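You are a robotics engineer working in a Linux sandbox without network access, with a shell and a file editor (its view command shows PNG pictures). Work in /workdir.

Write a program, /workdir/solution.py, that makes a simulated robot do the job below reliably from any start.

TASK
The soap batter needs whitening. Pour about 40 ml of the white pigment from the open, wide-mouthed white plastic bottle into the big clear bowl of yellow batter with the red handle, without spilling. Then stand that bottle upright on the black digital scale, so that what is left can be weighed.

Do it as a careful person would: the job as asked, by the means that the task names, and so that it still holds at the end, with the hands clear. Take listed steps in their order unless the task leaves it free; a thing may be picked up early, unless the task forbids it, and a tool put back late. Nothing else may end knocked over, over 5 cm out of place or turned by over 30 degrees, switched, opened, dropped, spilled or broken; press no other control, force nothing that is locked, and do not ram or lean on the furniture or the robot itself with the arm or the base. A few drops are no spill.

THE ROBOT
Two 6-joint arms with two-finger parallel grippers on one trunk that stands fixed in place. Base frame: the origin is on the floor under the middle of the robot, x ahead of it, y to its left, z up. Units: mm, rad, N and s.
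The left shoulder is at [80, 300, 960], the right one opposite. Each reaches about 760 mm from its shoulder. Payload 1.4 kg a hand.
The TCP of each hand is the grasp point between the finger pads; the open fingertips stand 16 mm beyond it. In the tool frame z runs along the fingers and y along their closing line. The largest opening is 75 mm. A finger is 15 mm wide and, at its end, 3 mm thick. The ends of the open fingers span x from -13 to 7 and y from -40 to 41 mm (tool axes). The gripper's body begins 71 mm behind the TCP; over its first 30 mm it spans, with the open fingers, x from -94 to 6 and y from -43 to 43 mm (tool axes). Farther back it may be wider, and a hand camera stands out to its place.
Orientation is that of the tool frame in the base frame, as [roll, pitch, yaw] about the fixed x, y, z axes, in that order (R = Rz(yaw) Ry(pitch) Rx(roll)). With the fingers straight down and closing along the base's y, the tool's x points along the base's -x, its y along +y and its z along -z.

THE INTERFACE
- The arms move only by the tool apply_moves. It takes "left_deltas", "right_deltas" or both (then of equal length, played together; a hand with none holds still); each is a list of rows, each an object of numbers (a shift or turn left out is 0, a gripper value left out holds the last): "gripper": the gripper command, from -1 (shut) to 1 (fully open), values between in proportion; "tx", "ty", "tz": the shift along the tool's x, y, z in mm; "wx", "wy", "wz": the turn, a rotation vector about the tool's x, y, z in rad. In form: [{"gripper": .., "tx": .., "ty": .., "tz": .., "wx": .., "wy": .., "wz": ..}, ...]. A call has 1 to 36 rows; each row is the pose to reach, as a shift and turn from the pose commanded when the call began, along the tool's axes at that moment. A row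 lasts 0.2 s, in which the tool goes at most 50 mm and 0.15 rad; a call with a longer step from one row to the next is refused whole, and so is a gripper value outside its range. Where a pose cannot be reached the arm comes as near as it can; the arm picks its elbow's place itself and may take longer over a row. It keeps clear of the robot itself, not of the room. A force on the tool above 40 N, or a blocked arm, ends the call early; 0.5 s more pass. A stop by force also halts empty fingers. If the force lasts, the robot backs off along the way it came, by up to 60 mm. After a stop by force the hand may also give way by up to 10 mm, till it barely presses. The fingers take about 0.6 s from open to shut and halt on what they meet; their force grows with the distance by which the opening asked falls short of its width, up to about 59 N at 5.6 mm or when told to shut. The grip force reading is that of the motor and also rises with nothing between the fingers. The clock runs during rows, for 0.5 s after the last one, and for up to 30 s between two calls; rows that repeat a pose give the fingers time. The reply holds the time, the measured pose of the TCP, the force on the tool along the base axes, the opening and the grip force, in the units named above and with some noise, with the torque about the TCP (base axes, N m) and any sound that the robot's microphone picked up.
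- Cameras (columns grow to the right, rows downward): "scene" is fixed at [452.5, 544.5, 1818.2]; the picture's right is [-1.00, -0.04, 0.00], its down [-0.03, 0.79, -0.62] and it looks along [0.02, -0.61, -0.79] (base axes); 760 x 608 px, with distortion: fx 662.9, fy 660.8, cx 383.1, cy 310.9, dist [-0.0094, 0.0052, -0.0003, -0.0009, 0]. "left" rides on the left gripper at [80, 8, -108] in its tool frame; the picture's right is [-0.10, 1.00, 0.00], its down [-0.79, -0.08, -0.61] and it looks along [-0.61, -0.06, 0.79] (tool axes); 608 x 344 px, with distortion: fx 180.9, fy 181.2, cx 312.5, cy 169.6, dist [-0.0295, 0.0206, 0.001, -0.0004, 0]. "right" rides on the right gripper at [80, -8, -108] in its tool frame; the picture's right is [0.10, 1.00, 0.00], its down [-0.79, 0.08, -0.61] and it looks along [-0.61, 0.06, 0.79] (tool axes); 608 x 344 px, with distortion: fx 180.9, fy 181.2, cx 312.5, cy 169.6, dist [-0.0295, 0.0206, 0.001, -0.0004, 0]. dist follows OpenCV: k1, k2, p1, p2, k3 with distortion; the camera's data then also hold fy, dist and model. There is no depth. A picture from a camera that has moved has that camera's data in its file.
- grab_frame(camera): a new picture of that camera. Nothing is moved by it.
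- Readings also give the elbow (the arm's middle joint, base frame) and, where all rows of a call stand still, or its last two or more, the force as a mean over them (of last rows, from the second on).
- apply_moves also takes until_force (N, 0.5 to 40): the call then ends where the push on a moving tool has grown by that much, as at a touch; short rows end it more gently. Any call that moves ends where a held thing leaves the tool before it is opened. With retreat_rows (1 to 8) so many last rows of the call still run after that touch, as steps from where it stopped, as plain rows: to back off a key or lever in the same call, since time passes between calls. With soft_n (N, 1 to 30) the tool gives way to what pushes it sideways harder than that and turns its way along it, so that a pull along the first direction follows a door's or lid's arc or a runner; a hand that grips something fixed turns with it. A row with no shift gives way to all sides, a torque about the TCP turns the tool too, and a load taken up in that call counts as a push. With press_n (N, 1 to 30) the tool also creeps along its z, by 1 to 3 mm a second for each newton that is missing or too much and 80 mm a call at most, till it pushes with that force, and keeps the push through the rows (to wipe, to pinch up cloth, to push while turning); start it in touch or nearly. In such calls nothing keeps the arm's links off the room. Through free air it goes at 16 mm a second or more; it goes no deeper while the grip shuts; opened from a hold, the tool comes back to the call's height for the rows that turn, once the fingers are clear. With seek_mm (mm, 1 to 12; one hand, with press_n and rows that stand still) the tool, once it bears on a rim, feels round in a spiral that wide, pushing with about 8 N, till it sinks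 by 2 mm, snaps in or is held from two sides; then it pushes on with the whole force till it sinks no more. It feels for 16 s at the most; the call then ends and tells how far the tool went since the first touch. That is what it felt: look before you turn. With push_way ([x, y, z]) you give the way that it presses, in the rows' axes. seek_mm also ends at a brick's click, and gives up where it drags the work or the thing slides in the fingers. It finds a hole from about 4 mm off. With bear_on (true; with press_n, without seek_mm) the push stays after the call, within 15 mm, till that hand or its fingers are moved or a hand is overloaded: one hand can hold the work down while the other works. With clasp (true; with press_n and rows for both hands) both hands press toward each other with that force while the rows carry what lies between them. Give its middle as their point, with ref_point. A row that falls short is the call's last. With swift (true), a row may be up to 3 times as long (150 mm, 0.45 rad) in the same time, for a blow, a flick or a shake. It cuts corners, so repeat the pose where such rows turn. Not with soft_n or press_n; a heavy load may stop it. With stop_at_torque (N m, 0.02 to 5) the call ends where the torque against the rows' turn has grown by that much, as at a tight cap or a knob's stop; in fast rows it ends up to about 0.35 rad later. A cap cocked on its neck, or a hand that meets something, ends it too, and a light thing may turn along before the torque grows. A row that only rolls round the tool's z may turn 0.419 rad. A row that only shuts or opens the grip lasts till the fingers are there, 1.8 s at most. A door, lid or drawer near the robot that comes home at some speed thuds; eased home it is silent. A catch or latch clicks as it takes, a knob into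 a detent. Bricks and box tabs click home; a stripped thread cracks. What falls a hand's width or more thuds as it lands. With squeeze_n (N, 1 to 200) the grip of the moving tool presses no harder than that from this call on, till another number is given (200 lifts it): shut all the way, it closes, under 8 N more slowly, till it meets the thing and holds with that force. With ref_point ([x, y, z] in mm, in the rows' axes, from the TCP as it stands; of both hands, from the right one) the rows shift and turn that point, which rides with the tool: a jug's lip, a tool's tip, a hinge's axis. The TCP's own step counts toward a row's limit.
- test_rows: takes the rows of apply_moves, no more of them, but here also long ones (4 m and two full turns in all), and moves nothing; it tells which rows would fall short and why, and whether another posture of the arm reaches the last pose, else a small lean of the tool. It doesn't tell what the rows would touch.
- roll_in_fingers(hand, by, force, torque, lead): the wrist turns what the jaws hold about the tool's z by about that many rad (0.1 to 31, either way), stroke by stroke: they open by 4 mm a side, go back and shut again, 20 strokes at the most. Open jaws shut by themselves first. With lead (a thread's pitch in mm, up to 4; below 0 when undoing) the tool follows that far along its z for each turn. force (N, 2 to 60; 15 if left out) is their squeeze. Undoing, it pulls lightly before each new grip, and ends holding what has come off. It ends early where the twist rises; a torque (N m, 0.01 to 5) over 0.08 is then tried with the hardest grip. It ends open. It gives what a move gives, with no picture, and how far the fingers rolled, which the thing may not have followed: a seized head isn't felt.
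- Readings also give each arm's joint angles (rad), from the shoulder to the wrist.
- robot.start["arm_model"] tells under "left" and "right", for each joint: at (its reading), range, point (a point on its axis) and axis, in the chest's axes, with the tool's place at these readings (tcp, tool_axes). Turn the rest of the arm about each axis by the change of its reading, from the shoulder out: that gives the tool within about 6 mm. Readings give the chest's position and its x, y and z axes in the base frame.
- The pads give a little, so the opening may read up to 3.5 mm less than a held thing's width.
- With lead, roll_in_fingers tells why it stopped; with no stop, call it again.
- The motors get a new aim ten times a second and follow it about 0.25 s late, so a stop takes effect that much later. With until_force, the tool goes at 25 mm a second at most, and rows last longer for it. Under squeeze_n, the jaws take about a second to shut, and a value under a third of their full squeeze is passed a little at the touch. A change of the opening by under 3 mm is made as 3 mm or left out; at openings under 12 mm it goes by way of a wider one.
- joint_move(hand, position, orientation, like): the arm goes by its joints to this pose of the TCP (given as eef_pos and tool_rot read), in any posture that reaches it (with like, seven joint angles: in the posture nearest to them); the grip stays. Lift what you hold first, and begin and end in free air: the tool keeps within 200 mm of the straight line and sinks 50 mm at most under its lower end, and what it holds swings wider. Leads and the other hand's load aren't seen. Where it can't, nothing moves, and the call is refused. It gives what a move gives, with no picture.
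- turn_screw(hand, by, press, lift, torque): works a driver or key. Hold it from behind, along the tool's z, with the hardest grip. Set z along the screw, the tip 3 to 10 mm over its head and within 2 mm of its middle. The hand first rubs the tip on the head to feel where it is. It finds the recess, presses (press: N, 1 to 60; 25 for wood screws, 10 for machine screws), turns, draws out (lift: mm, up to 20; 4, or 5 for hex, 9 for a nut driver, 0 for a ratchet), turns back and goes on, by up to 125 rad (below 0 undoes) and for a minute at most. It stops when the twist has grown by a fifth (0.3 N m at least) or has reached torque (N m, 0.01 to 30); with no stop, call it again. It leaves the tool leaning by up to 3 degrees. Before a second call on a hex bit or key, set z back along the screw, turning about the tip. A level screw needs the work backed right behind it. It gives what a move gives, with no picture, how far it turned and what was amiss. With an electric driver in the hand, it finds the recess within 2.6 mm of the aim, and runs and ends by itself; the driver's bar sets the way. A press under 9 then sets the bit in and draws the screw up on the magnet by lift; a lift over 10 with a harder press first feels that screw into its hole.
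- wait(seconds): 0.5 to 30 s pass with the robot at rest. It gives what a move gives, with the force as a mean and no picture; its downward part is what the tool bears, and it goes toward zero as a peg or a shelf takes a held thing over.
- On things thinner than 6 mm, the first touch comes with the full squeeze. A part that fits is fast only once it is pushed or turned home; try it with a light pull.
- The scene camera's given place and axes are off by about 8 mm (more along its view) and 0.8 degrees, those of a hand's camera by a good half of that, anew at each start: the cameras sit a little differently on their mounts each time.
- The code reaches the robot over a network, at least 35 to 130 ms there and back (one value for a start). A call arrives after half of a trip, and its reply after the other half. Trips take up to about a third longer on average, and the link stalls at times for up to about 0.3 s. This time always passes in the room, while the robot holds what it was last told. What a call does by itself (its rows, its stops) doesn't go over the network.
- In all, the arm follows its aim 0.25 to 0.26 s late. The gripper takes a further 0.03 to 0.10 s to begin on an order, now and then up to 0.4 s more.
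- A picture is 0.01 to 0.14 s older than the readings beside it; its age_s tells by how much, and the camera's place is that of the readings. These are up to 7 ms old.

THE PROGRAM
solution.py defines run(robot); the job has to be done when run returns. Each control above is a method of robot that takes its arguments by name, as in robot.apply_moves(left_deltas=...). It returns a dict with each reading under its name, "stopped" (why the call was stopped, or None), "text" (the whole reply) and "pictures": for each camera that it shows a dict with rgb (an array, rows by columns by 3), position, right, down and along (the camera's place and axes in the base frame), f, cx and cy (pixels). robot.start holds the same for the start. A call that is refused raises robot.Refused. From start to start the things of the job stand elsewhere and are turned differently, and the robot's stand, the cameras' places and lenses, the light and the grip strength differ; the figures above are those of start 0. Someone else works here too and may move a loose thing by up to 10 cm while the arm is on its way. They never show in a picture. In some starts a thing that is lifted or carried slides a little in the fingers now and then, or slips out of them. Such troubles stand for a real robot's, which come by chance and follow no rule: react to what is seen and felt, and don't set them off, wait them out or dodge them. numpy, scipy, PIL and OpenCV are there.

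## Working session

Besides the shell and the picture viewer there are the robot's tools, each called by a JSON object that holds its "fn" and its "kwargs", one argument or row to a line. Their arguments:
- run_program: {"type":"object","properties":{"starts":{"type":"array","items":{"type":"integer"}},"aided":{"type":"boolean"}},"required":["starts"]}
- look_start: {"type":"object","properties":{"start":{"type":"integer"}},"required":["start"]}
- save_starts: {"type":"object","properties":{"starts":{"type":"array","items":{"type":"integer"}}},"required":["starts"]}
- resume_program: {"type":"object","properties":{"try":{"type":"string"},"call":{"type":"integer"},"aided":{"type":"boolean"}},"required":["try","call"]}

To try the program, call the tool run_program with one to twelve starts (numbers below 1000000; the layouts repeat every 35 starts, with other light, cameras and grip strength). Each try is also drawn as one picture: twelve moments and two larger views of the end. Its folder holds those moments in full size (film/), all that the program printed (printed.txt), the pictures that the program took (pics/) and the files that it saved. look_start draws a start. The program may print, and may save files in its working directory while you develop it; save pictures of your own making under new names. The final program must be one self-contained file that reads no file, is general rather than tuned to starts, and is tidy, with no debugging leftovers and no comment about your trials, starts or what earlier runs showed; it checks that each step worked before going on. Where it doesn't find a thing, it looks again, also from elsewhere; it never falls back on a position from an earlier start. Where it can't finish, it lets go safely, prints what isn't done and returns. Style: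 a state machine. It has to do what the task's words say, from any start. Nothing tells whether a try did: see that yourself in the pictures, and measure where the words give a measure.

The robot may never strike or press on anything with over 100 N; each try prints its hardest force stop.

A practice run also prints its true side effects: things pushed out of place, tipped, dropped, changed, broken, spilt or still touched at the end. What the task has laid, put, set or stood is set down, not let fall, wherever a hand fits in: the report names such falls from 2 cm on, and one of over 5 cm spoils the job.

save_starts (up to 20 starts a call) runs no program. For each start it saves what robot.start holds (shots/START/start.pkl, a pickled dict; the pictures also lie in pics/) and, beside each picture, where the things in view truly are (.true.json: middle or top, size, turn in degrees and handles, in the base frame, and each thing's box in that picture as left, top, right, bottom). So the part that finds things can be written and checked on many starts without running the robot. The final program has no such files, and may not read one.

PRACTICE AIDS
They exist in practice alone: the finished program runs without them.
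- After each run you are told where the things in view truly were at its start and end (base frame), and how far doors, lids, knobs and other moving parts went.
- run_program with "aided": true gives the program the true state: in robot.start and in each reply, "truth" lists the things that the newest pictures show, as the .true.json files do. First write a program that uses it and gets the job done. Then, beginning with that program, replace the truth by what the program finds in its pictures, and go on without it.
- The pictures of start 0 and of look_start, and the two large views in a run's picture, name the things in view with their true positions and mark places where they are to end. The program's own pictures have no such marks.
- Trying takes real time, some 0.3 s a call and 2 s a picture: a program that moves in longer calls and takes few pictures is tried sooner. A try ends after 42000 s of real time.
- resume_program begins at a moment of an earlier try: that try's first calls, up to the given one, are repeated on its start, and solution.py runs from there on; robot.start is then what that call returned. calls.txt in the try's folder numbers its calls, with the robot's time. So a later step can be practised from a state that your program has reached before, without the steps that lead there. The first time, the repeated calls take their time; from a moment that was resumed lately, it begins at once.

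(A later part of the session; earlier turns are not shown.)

View /workdir/pics/c0.png

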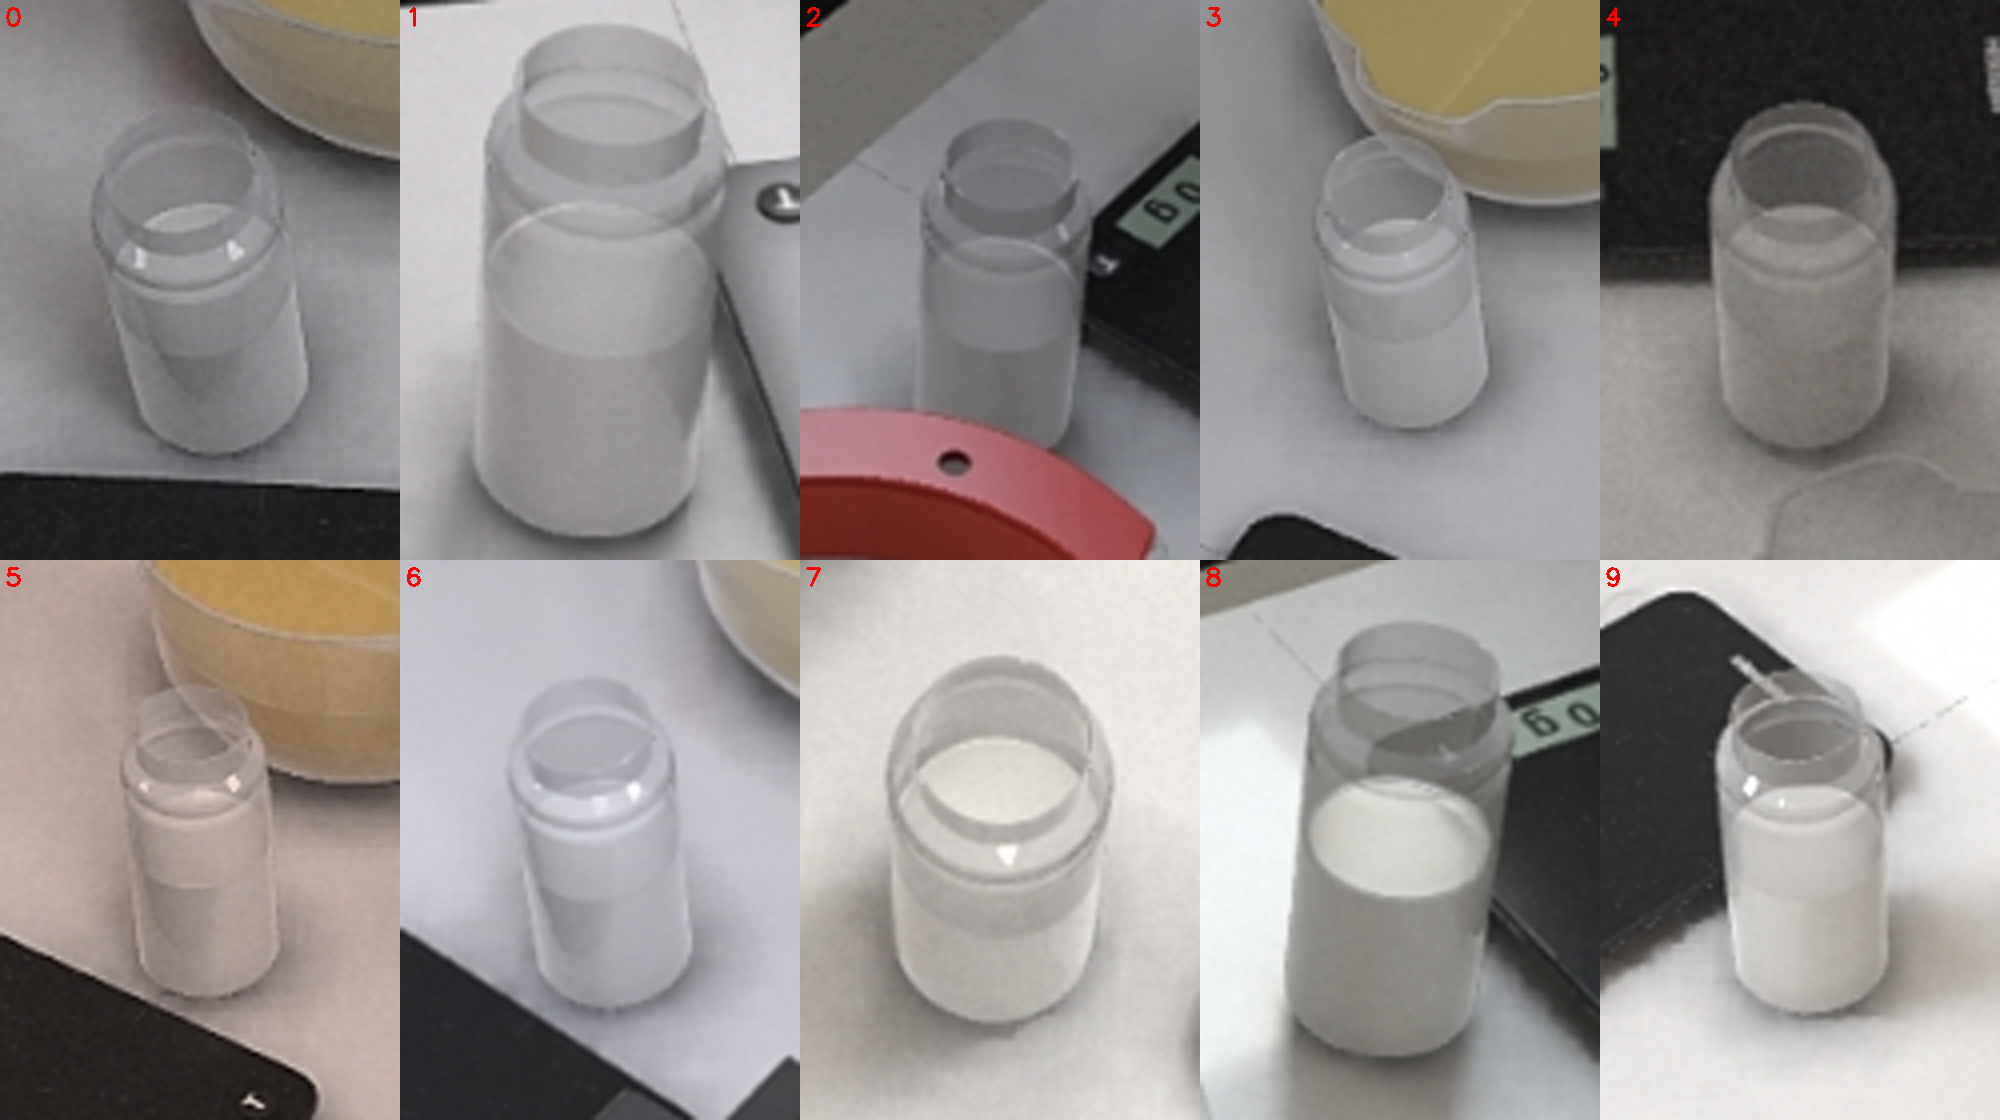

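View /workdir/pics/c1.png

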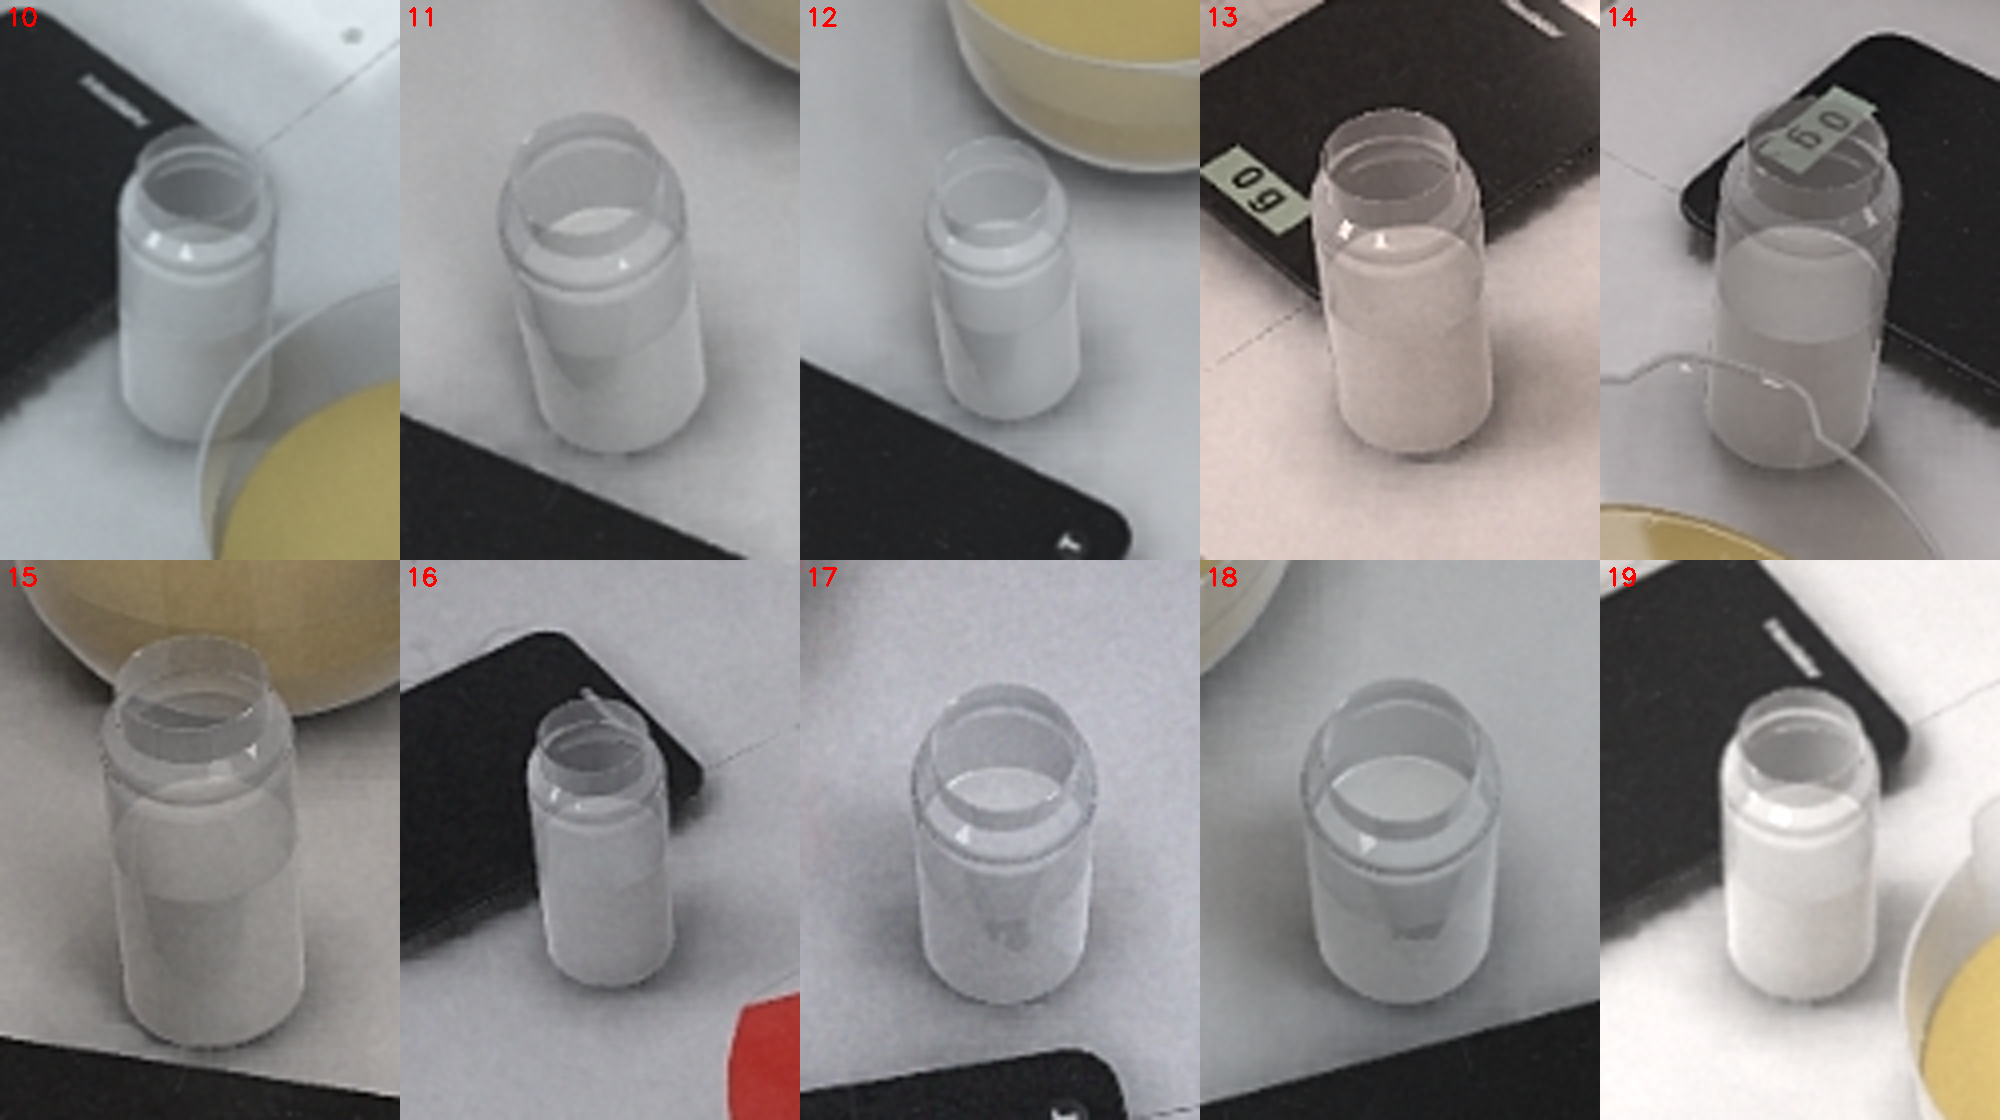

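```bash
cd /workdir; cat > kin.py <<'E'
import numpy as np, pickle
from scipy.spatial.transform import Rotation as Rot
class Arm:
    def __init__(s, m, chest):
        idx=[i for i,r in enumerate(m['range']) if r[1]>r[0]]
        s.idx=idx
        s.at=np.array(m['at'])[idx]; s.rng=np.array(m['range'])[idx]
        s.pt=np.array(m['point'])[idx]+chest; ax=np.array(m['axis'])[idx]; s.ax=ax/np.linalg.norm(ax,axis=1)[:,None]
        s.tcp=np.array(m['tcp'])+chest; s.R0=Rot.from_matrix(np.array(m['tool_axes']).T).as_matrix()
    def fk(s,q,full=False):
        R=np.eye(3); t=np.zeros(3); P=[];A=[]
        for i in range(6):
            P.append(R@s.pt[i]+t);A.append(R@s.ax[i])
            Ri=Rot.from_rotvec(s.ax[i]*(q[i]-s.at[i])).as_matrix()
            t=t+R@(s.pt[i]-Ri@s.pt[i]); R=R@Ri
        p=R@s.tcp+t; Rt=R@s.R0
        return (p,Rt,np.array(P),np.array(A)) if full else (p,Rt)
    def ik(s,p,R,q0,it=60):
        q=np.array(q0,float)
        for k in range(it):
            pp,RR,P,A=s.fk(q,True)
            e=np.r_[p-pp,200*Rot.from_matrix(R@RR.T).as_rotvec()]
            if np.linalg.norm(e)<0.05: break
            J=np.vstack([np.cross(A,pp-P).T,200*A.T])
            dq=np.linalg.solve(J.T@J+25*np.eye(6),J.T@e)
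            dq*=min(1,0.4/np.abs(dq).max())
            q=np.clip(q+dq,s.rng[:,0],s.rng[:,1])
        return q,np.linalg.norm(e)
def tool(az,pitch):
    z=np.array([np.cos(az)*np.cos(pitch),np.sin(az)*np.cos(pitch),-np.sin(pitch)])
    y=np.array([-np.sin(az),np.cos(az),0]); return np.c_[np.cross(y,z),y,z]
if __name__=='__main__':
    s=pickle.load(open('shots/0/start.pkl','rb'))
    np.set_printoptions(precision=2,suppress=True)
    a=Arm(s['arm_model']['left'],np.array(s['chest position']))
    for z in (990,1010,1100,1150):
      for pitch in (0,10,15,20,30,40):
        q=a.at.copy(); ok=[]
        for r in range(300,820,10):
            q,e=a.ik(np.array([60+r,300,z]),tool(0,np.radians(pitch)),q)
            if e<1: ok.append((r,q.copy()))
        print(z,pitch,ok[0],ok[-1])
E
python3 kin.py
```

```text
990 0 (310, array([ 0.  , -0.68,  3.04, -0.79,  1.57, -0.  ])) (770, array([ 0.  ,  1.36,  0.38, -0.17,  1.57, -0.  ]))
990 10 (300, array([ 0.  , -0.82,  2.89, -0.33,  1.57, -0.  ])) (750, array([ 0.  ,  1.25,  0.43,  0.06,  1.57, -0.  ]))
990 15 (300, array([ 0.  , -0.79,  2.81, -0.18,  1.57, -0.  ])) (740, array([ 0.  ,  1.31,  0.24,  0.28,  1.57, -0.  ]))
990 20 (300, array([ 0.  , -0.75,  2.72, -0.05,  1.57,  0.  ])) (720, array([ 0.  ,  1.15,  0.47,  0.29,  1.57, -0.  ]))
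990 30 (300, array([ 0.  , -0.64,  2.54,  0.19,  1.57,  0.  ])) (680, array([ 0.  ,  1.04,  0.55,  0.5 ,  1.57, -0.  ]))
990 40 (300, array([ 0.  , -0.51,  2.37,  0.41,  1.57,  0.  ])) (640, array([ 0.  ,  1.02,  0.47,  0.78,  1.57, -0.  ]))
1010 0 (300, array([ 0.  , -0.86,  2.99, -0.55,  1.57, -0.  ])) (760, array([ 0.  ,  1.21,  0.59, -0.23,  1.57, -0.  ]))
1010 10 (300, array([ 0.  , -0.85,  2.82, -0.22,  1.57, -0.  ])) (740, array([ 0.  ,  1.14,  0.57,  0.03,  1.57, -0.  ]))
1010 15 (300, array([ 0.  , -0.81,  2.73, -0.08,  1.57, -0.  ])) (730, array([ 0.  ,  1.16,  0.46,  0.22,  1.57, -0.  ]))
1010 20 (300, array([ 0.  , -0.76,  2.64,  0.04,  1.57,  0.  ])) (710, array([ 0.  ,  1.07,  0.56,  0.29,  1.57, -0.  ]))
1010 30 (300, array([ 0.  , -0.64,  2.47,  0.27,  1.57,  0.  ])) (680, array([ 0.  ,  1.14,  0.27,  0.68,  1.57, -0.  ]))
1010 40 (300, array([ 0.  , -0.51,  2.29,  0.49,  1.57,  0.  ])) (630, array([ 0.  ,  0.98,  0.47,  0.82,  1.57, -0.  ]))
1100 0 (300, array([ 0.  , -0.93,  2.64, -0.14,  1.57, -0.  ])) (740, array([ 0.  ,  1.11,  0.44,  0.03,  1.57, -0.  ]))
1100 10 (300, array([ 0.  , -0.84,  2.46,  0.13,  1.57, -0.  ])) (710, array([ 0.  ,  1.01,  0.47,  0.27,  1.57, -0.  ]))
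1100 15 (300, array([ 0.  , -0.78,  2.36,  0.25,  1.57, -0.  ])) (690, array([ 0.  ,  0.94,  0.51,  0.38,  1.57, -0.  ]))
1100 20 (300, array([ 0.  , -0.72,  2.27,  0.37,  1.57,  0.  ])) (670, array([ 0.  ,  0.91,  0.49,  0.52,  1.57, -0.  ]))
1100 30 (300, array([ 0.  , -0.59,  2.08,  0.6 ,  1.57,  0.  ])) (620, array([ 0.  ,  0.8 ,  0.55,  0.75,  1.57, -0.  ]))
1100 40 (300, array([ 0.  , -0.44,  1.89,  0.82,  1.57,  0.  ])) (570, array([ 0.  ,  0.77,  0.47,  1.04,  1.57, -0.  ]))
1150 0 (300, array([ 0.  , -0.88,  2.43,  0.03,  1.57, -0.  ])) (720, array([ 0.  ,  1.06,  0.33,  0.19,  1.57, -0.  ]))
1150 10 (300, array([ 0.  , -0.78,  2.24,  0.29,  1.57, -0.  ])) (680, array([ 0.  ,  0.87,  0.52,  0.36,  1.57, -0.  ]))
1150 15 (300, array([ 0.  , -0.72,  2.14,  0.41,  1.57, -0.  ])) (660, array([ 0.  ,  0.84,  0.48,  0.51,  1.57, -0.  ]))
1150 20 (300, array([ 0.  , -0.65,  2.04,  0.53,  1.57,  0.  ])) (640, array([ 0.  ,  0.87,  0.35,  0.71,  1.57, -0.  ]))
1150 30 (300, array([ 0.  , -0.51,  1.83,  0.77,  1.57,  0.  ])) (580, array([ 0.  ,  0.68,  0.53,  0.89,  1.57, -0.  ]))
1150 40 (300, array([ 0.  , -0.35,  1.62,  1.  ,  1.57,  0.  ])) (520, array([ 0.  ,  0.6 ,  0.51,  1.15,  1.57, -0.  ]))
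```

```bash
cd /workdir; mkdir -p dev; cat > dev/base.py <<'E'
import numpy as np, cv2, pickle, json
from scipy.spatial.transform import Rotation as Rot
np.set_printoptions(precision=2,suppress=True,linewidth=200)
def tool(az,pitch):
    z=np.array([np.cos(az)*np.cos(pitch),np.sin(az)*np.cos(pitch),-np.sin(pitch)])
    y=np.array([-np.sin(az),np.cos(az),0]); return np.c_[np.cross(y,z),y,z]
def rv(v): return Rot.from_rotvec(v).as_matrix()
def log(R): return Rot.from_matrix(R).as_rotvec()
class Bot:
    def __init__(s,robot):
        s.r=robot; s.last=robot.start; s.cmd={}; s.n=0; s.truth={}
        s.take(robot.start)
        for h in('left','right'): s.cmd[h]=s.pose(h)
    def take(s,o):
        s.last={**s.last,**o}
        tr=o.get('truth')
        if tr:
            for t in (tr['things'] if isinstance(tr,dict) and 'things' in tr else tr):
                if isinstance(t,dict): s.truth[t['name']]=t
        return o
    def pose(s,h):
        return np.array(s.last[h+'_eef_pos'],float),Rot.from_euler('xyz',s.last[h+'_tool_rot']).as_matrix()
    def show(s,h,tag):
        p,R=s.pose(h); cp,cR=s.cmd[h]
        print(f"{tag} t={s.last['time_s']:.1f} p={p} dp={p-cp} dR={np.degrees(log(R@cR.T))} F={s.last[h+'_wrist_force']} op={s.last[h+'_opening']} ff={s.last[h+'_finger_force']} q={s.last[h+'_joint angles']} stop={s.last['stopped']}")
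    def rows(s,h,poses,grip=None,**kw):
        for i in range(0,len(poses),36):
            cp,cR=s.cmd[h]; rows=[]
            for p,R in poses[i:i+36]:
                t=cR.T@(p-cp); w=log(cR.T@R)
                r=dict(zip(('tx','ty','tz','wx','wy','wz'),map(float,np.r_[t,w])))
                if grip is not None: r['gripper']=grip
                rows.append(r)
            o=s.take(s.r.apply_moves(**{h+'_deltas':rows},**kw))
            s.cmd[h]=poses[i:i+36][-1]
            if o['stopped']: print('STOP',o['text']); return o
        return o
    def go(s,h,p,R,v=30,w=0.1,grip=None,hold=0,**kw):
        cp,cR=s.cmd[h]; p=np.array(p,float); d=log(R@cR.T)
        n=max(1,int(np.ceil(1.5*max(np.linalg.norm(p-cp)/v,np.linalg.norm(d)/w))))
        u=np.arange(1,n+1)/n; u=u*u*(3-2*u)
        return s.rows(h,[(cp+(p-cp)*a,rv(d*a)@cR) for a in u]+[(p,R)]*hold,grip,**kw)
    def jm(s,h,p,R,**kw):
        o=s.take(s.r.joint_move(hand=h,position=list(map(float,p)),orientation=list(map(float,Rot.from_matrix(R).as_euler('xyz'))),**kw))
        s.cmd[h]=(np.array(p,float),R); return o
    def pic(s,c,tag=None):
        o=s.take(s.r.grab_frame(camera=c)); P=o['pictures'][c]
        if tag:
            pickle.dump(dict(P=P,last={k:v for k,v in s.last.items() if k not in('pictures',)},truth=s.truth),open(f'{tag}.pkl','wb'))
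        return P
E
cat > dev/e1.py <<'E'
def run(robot):
    b=Bot(robot); h='left'
    print(robot.start.get('truth'))
    B=np.array(b.truth['titanium dioxide bottle']['centre'])
    az=np.arctan2(B[1]-300,B[0]-60); d=np.array([np.cos(az),np.sin(az),0])
    p,R=b.pose(h)
    o=b.go(h,p+[0,0,200],R); b.show(h,'up'); print(o['text'], o.keys(), list(o.get('pictures',{})))
    Rg=tool(az,np.radians(20))
    G=np.array([B[0],B[1],995.])
    b.go(h,G-200*d+[0,0,80],Rg); b.show(h,'far')
    o=b.pic(h,'a_far'); print(b.last['text'])
    b.go(h,G-200*d+[0,0,10],Rg); b.show(h,'far2'); b.pic(h,'a_far2')
    b.go(h,G-130*d+[0,0,10],Rg); b.show(h,'mid'); b.pic(h,'a_mid')
    b.go(h,G-70*d+[0,0,10],Rg); b.show(h,'near'); b.pic(h,'a_near'); b.pic('scene','a_near_s')
    b.go(h,G-70*d+[0,0,10],tool(az,np.radians(35))); b.show(h,'near35'); b.pic(h,'a_near35')
    b.go(h,G-130*d+[0,0,60],tool(az,np.radians(50))); b.show(h,'near50'); b.pic(h,'a_near50')
    print(b.truth)
E
cat dev/base.py dev/e1.py > solution.py
```

```text
(no output)
```

{"fn": "run_program", "kwargs": {
  "starts": [0],
  "aided": true
}}

```text
start 0: the program ran to its end; ended at 14 s after 14 calls; force stops 0; side effects: none; picture: runs/002_start0/film.png
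truly, at the start (base frame, mm): titanium dioxide bottle middle [618.0, 43.0, 975.0], turned 89.0 degrees; batter bowl middle [556.0, -149.0, 965.0], turned -174.0 degrees; digital scale pan top [618.0, 180.0, 918.0], turned -90.0 degrees; digital scale tare button middle [514.0, 125.0, 919.0], slid to -0.0 (shut 0.0, open 2.0); digital scale middle [600.0, 180.0, 909.0], turned -90.0 degrees; nozzle cap middle [600.0, -450.0, 926.0], turned -90.0 degrees
truly, at the end (base frame, mm): titanium dioxide bottle middle [618.0, 43.0, 975.0], turned 89.0 degrees; batter bowl middle [556.0, -149.0, 965.0], turned -174.0 degrees; digital scale pan top [618.0, 180.0, 918.0], turned -90.0 degrees; digital scale tare button middle [514.0, 125.0, 919.0], slid to -0.0 (shut 0.0, open 2.0); digital scale middle [600.0, 180.0, 909.0], turned -90.0 degrees; nozzle cap middle [600.0, -450.0, 926.0], turned -90.0 degrees
truly, parts that move: digital scale tare button slides from 0 (shut) to 2 (open) mm: -0 at the start, -0 to -0 on the way, -0 at the end
ht_eef_pos', 'right_tool_rot', 'right_wrist_force', 'right_moment', 'right_opening', 'right_finger_force', 'right_joint angles', 'right_elbow', "left joints allow a turn about the tool's z of", 'chest position', 'chest axes', 'truth', 'pictures']) []
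far t=6.5 p=[ 435.3  127.2 1028.4] dp=[ -1.04   0.53 -46.6 ] dR=[-0.31  0.06  0.31] F=[-0.7, -0.3, 2.0] op=74.9 ff=0.0 q=[0.431, -0.236, 0.0, 2.307, -0.154, 1.573, 0.007] stop=None
taken
far2 t=8.0 p=[436.5 126.4 961.1] dp=[  0.16  -0.27 -43.9 ] dR=[-0.41 -0.27  0.19] F=[-0.6, 0.4, 4.0] op=74.9 ff=0.0 q=[0.433, -0.103, 0.0, 2.499, -0.482, 1.574, 0.005] stop=None
mid t=9.4 p=[498.2  98.4 958.5] dp=[ -1.72   1.02 -46.5 ] dR=[-0.46 -0.38  0.18] F=[-4.9, 2.8, 0.3] op=74.9 ff=0.1 q=[0.431, 0.157, 0.0, 2.244, -0.49, 1.573, 0.005] stop=None
near t=10.8 p=[552.1  73.5 960.4] dp=[ -2.32   1.22 -44.6 ] dR=[-0.28 -0.64  0.09] F=[-5.5, 2.0, 1.8] op=74.9 ff=0.2 q=[0.431, 0.353, 0.0, 1.983, -0.429, 1.573, 0.0] stop=None
near35 t=12.3 p=[552.5  73.1 958.1] dp=[ -1.92   0.82 -46.9 ] dR=[-0.28 -0.88 -0.  ] F=[-6.2, 2.6, -1.5] op=74.9 ff=0.2 q=[0.433, 0.415, 0.0, 1.688, 0.065, 1.573, -0.002] stop=None
near50 t=13.7 p=[498.3  99.9 998.3] dp=[ -1.62   2.52 -56.7 ] dR=[0.44 0.56 0.08] F=[-7.6, 2.9, -4.6] op=74.9 ff=0.2 q=[0.429, 0.354, 0.0, 1.44, 0.661, 1.571, -0.003] stop=None
{'titanium dioxide bottle': {'name': 'titanium dioxide bottle', 'centre': [618.0, 43.0, 975.0], 'size': [69.0, 69.0, 150.0], 'yaw': 89.0, 'tilt': 0, 'foot_top_z': [900.0, 1050.0]}, 'batter bowl': {'name': 'batter bowl', 'centre': [556.0, -149.0, 965.0], 'size': [287.0, 237.0, 130.0], 'yaw': -174.0, 'tilt': 0, 'foot_top_z': [900.0, 1030.0]}, 'digital scale pan': {'name': 'digital scale pan', 'top': [618.0, 180.0, 918.0], 'size': [146.0, 140.0], 'yaw': -90.0}, 'digital scale tare button': {'name': 'digital scale tare button', 'centre': [514.0, 125.0, 919.0], 'handles': [[514.0, 125.0, 921.0]], 'moves': 'slides', 'axis': [0.0, 0.0, -1.0], 'now': -0.0, 'shut_open': [0.0, 2.0]}, 'digital scale': {'name': 'digital scale', 'centre':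 [600.0, 180.0, 909.0], 'size': [170.0, 220.0, 18.0], 'yaw': -90.0, 'tilt': 0, 'foot_top_z': [900.0, 918.0]}, 'nozzle cap': {'name': 'nozzle cap', 'centre': [600.0, -450.0, 926.0], 'size': [61.0, 61.0, 52.0], 'yaw': -90.0, 'tilt': 0, 'foot_top_z': [900.0, 952.0]}, 'large measuring jug': {'name': 'large measuring jug', 'centre': [951.0, -9.0, 967.0], 'size': [177.0, 132.0, 135.0], 'yaw': -66.0, 'tilt': 0, 'foot_top_z': [900.0, 1035.0]}}
```

```bash
cd /workdir; ls -R runs/002_start0 | head -50; cut -c1-400 runs/002_start0/printed.txt | head -32; cat runs/002_start0/calls.txt | cut -c1-200
```

```text
runs/002_start0:
a_far.pkl
a_far2.pkl
a_mid.pkl
a_near.pkl
a_near35.pkl
a_near50.pkl
a_near_s.pkl
calls.txt
film
film.png
pics
printed.txt
solution.py

runs/002_start0/film:
00_0s.png
01_0s.png
02_7s.png
03_7s.png
04_7s.png
05_7s.png
06_11s.png
07_11s.png
08_11s.png
09_11s.png
10_14s.png
11_14s.png

runs/002_start0/pics:
000_left.json
000_left.png
000_right.json
000_right.png
000_scene.json
000_scene.png
004_left.json
004_left.png
006_left.json
006_left.png
008_left.json
008_left.png
010_left.json
010_left.png
011_scene.json
011_scene.png
013_left.json
013_left.png
015_left.json
015_left.png
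[{'name': 'titanium dioxide bottle', 'centre': [618.0, 43.0, 975.0], 'size': [69.0, 69.0, 150.0], 'yaw': 89.0, 'tilt': 0, 'foot_top_z': [900.0, 1050.0]}, {'name': 'batter bowl', 'centre': [556.0, -149.0, 965.0], 'size': [287.0, 237.0, 130.0], 'yaw': -174.0, 'tilt': 0, 'foot_top_z': [900.0, 1030.0]}, {'name': 'digital scale pan', 'top': [618.0, 180.0, 918.0], 'size': [146.0, 140.0], 'yaw': -90.0}, 
up t=2.0 p=[ 304.4  302.  1033.8] dp=[ -2.6  -0.2 -51.5] dR=[-0.   -0.11 -0.13] F=[-3.8, 0.9, -2.6] op=74.9 ff=0.1 q=[-0.003, 0.075, 0.0, 1.532, 1.527, 1.578, -0.003] stop=None
time_s: 2.0
left_eef_pos: [304.4, 302.0, 1033.8]
left_tool_rot: [3.135, 0.007, 3.14]
left_wrist_force: [-3.8, 0.9, -2.6]
left_moment: [-0.01, -0.08, -0.04]
left_opening: 74.9
left_finger_force: 0.1
left_joint angles: [-0.003, 0.075, 0.0, 1.532, 1.527, 1.578, -0.003]
left_elbow: [100.2, 300.0, 1223.0]
left hand out of reach, approached as far as the arm can: row 7 (row 7: joint 4 at its end (1 is at the shoulder); short by 7.0 mm and 0.0 rad)
right_eef_pos: [306.7, -297.6, 884.6]
right_tool_rot: [3.136, 0.005, -3.133]
right_wrist_force: [-0.8, 0.9, -0.2]
right_moment: [-0.02, 0.0, -0.03]
right_opening: 74.9
right_finger_force: 0.1
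right_joint angles: [0.007, 0.138, 0.0, 2.065, 0.934, 1.566, -0.003]
right_elbow: [116.1, -300.0, 1221.1]
left joints allow a turn about the tool's z of: [2.094, -2.094]
chest position: [-0.0, 0.1, 959.9]
chest axes: [[1.0, 0.0, 0.0], [0.0, 1.0, 0.0], [0.0, 0.0, 1.0]] dict_keys(['stopped', 'text', 'time_s', 'left_eef_pos', 'left_tool_rot', 'left_wrist_force', 'left_moment', 'left_opening', 'left_finger_force', 'left_joint angles', 'left_elbow', 'left hand out of reach, approached as far as the arm can', 'right_eef_pos', 'right_tool_rot', 'right_wrist_force', 'right_moment', 'right_opening', 'right_
far t=6.5 p=[ 435.3  127.2 1028.4] dp=[ -1.04   0.53 -46.6 ] dR=[-0.31  0.06  0.31] F=[-0.7, -0.3, 2.0] op=74.9 ff=0.0 q=[0.431, -0.236, 0.0, 2.307, -0.154, 1.573, 0.007] stop=None
taken
far2 t=8.0 p=[436.5 126.4 961.1] dp=[  0.16  -0.27 -43.9 ] dR=[-0.41 -0.27  0.19] F=[-0.6, 0.4, 4.0] op=74.9 ff=0.0 q=[0.433, -0.103, 0.0, 2.499, -0.482, 1.574, 0.005] stop=None
mid t=9.4 p=[498.2  98.4 958.5] dp=[ -1.72   1.02 -46.5 ] dR=[-0.46 -0.38  0.18] F=[-4.9, 2.8, 0.3] op=74.9 ff=0.1 q=[0.431, 0.157, 0.0, 2.244, -0.49, 1.573, 0.005] stop=None
near t=10.8 p=[552.1  73.5 960.4] dp=[ -2.32   1.22 -44.6 ] dR=[-0.28 -0.64  0.09] F=[-5.5, 2.0, 1.8] op=74.9 ff=0.2 q=[0.431, 0.353, 0.0, 1.983, -0.429, 1.573, 0.0] stop=None
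near35 t=12.3 p=[552.5  73.1 958.1] dp=[ -1.92   0.82 -46.9 ] dR=[-0.28 -0.88 -0.  ] F=[-6.2, 2.6, -1.5] op=74.9 ff=0.2 q=[0.433, 0.415, 0.0, 1.688, 0.065, 1.573, -0.002] stop=None
near50 t=13.7 p=[498.3  99.9 998.3] dp=[ -1.62   2.52 -56.7 ] dR=[0.44 0.56 0.08] F=[-7.6, 2.9, -4.6] op=74.9 ff=0.2 q=[0.429, 0.354, 0.0, 1.44, 0.661, 1.571, -0.003] stop=None
{'titanium dioxide bottle': {'name': 'titanium dioxide bottle', 'centre': [618.0, 43.0, 975.0], 'size': [69.0, 69.0, 150.0], 'yaw': 89.0, 'tilt': 0, 'foot_top_z': [900.0, 1050.0]}, 'batter bowl': {'name': 'batter bowl', 'centre': [556.0, -149.0, 965.0], 'size': [287.0, 237.0, 130.0], 'yaw': -174.0, 'tilt': 0, 'foot_top_z': [900.0, 1030.0]}, 'digital scale pan': {'name': 'digital scale pan', 'top':
1 2.0 s apply_moves
2 6.5 s apply_moves
3 6.6 s grab_frame
4 8.0 s apply_moves
5 8.0 s grab_frame
6 9.4 s apply_moves
7 9.4 s grab_frame
8 10.8 s apply_moves
9 10.9 s grab_frame
10 10.9 s grab_frame
11 12.3 s apply_moves
12 12.4 s grab_frame
13 13.7 s apply_moves
14 13.8 s grab_frame
```

View /workdir/runs/002_start0/film.png

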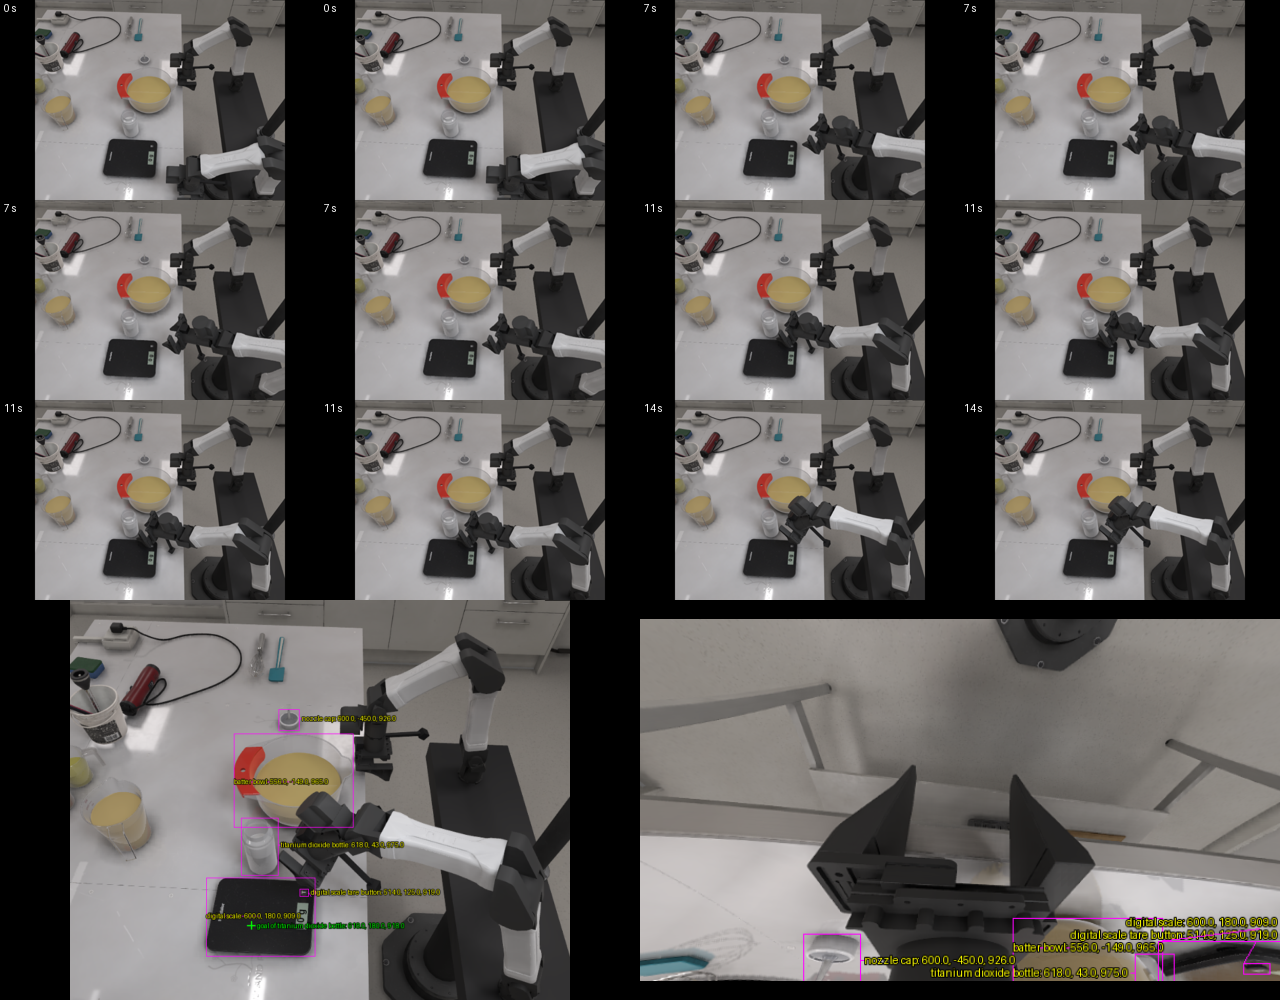

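```bash
cd /workdir; cat > mont.py <<'E'
import sys,cv2,numpy as np,pickle
# usage: mont.py out cols scale files...
out,cols,sc=sys.argv[1],int(sys.argv[2]),float(sys.argv[3]); ims=[]
for f in sys.argv[4:]:
    im=pickle.load(open(f,'rb'))['P']['rgb'][:,:,::-1].copy() if f.endswith('pkl') else cv2.imread(f)
    if im.shape[0]==344: im=im[::-1,::-1].copy()
    im=cv2.resize(im,None,fx=sc,fy=sc,interpolation=cv2.INTER_CUBIC if sc>1 else cv2.INTER_AREA)
    cv2.putText(im,'/'.join(f.replace('pics/','').split('/')[-2:]),(5,18),0,0.55,(0,0,255),1,cv2.LINE_AA); ims.append(im)
H=max(i.shape[0] for i in ims);W=max(i.shape[1] for i in ims)
ims=[cv2.copyMakeBorder(i,0,H-i.shape[0],0,W-i.shape[1],0) for i in ims]
while len(ims)%cols: ims.append(ims[0]*0)
cv2.imwrite(out,np.vstack([np.hstack(ims[i:i+cols]) for i in range(0,len(ims),cols)]))
E
python3 mont.py pics/m.png 2 1.5 runs/002_start0/a_{far,far2,mid,near,near35,near50}.pkl
```

```text
(no output)
```

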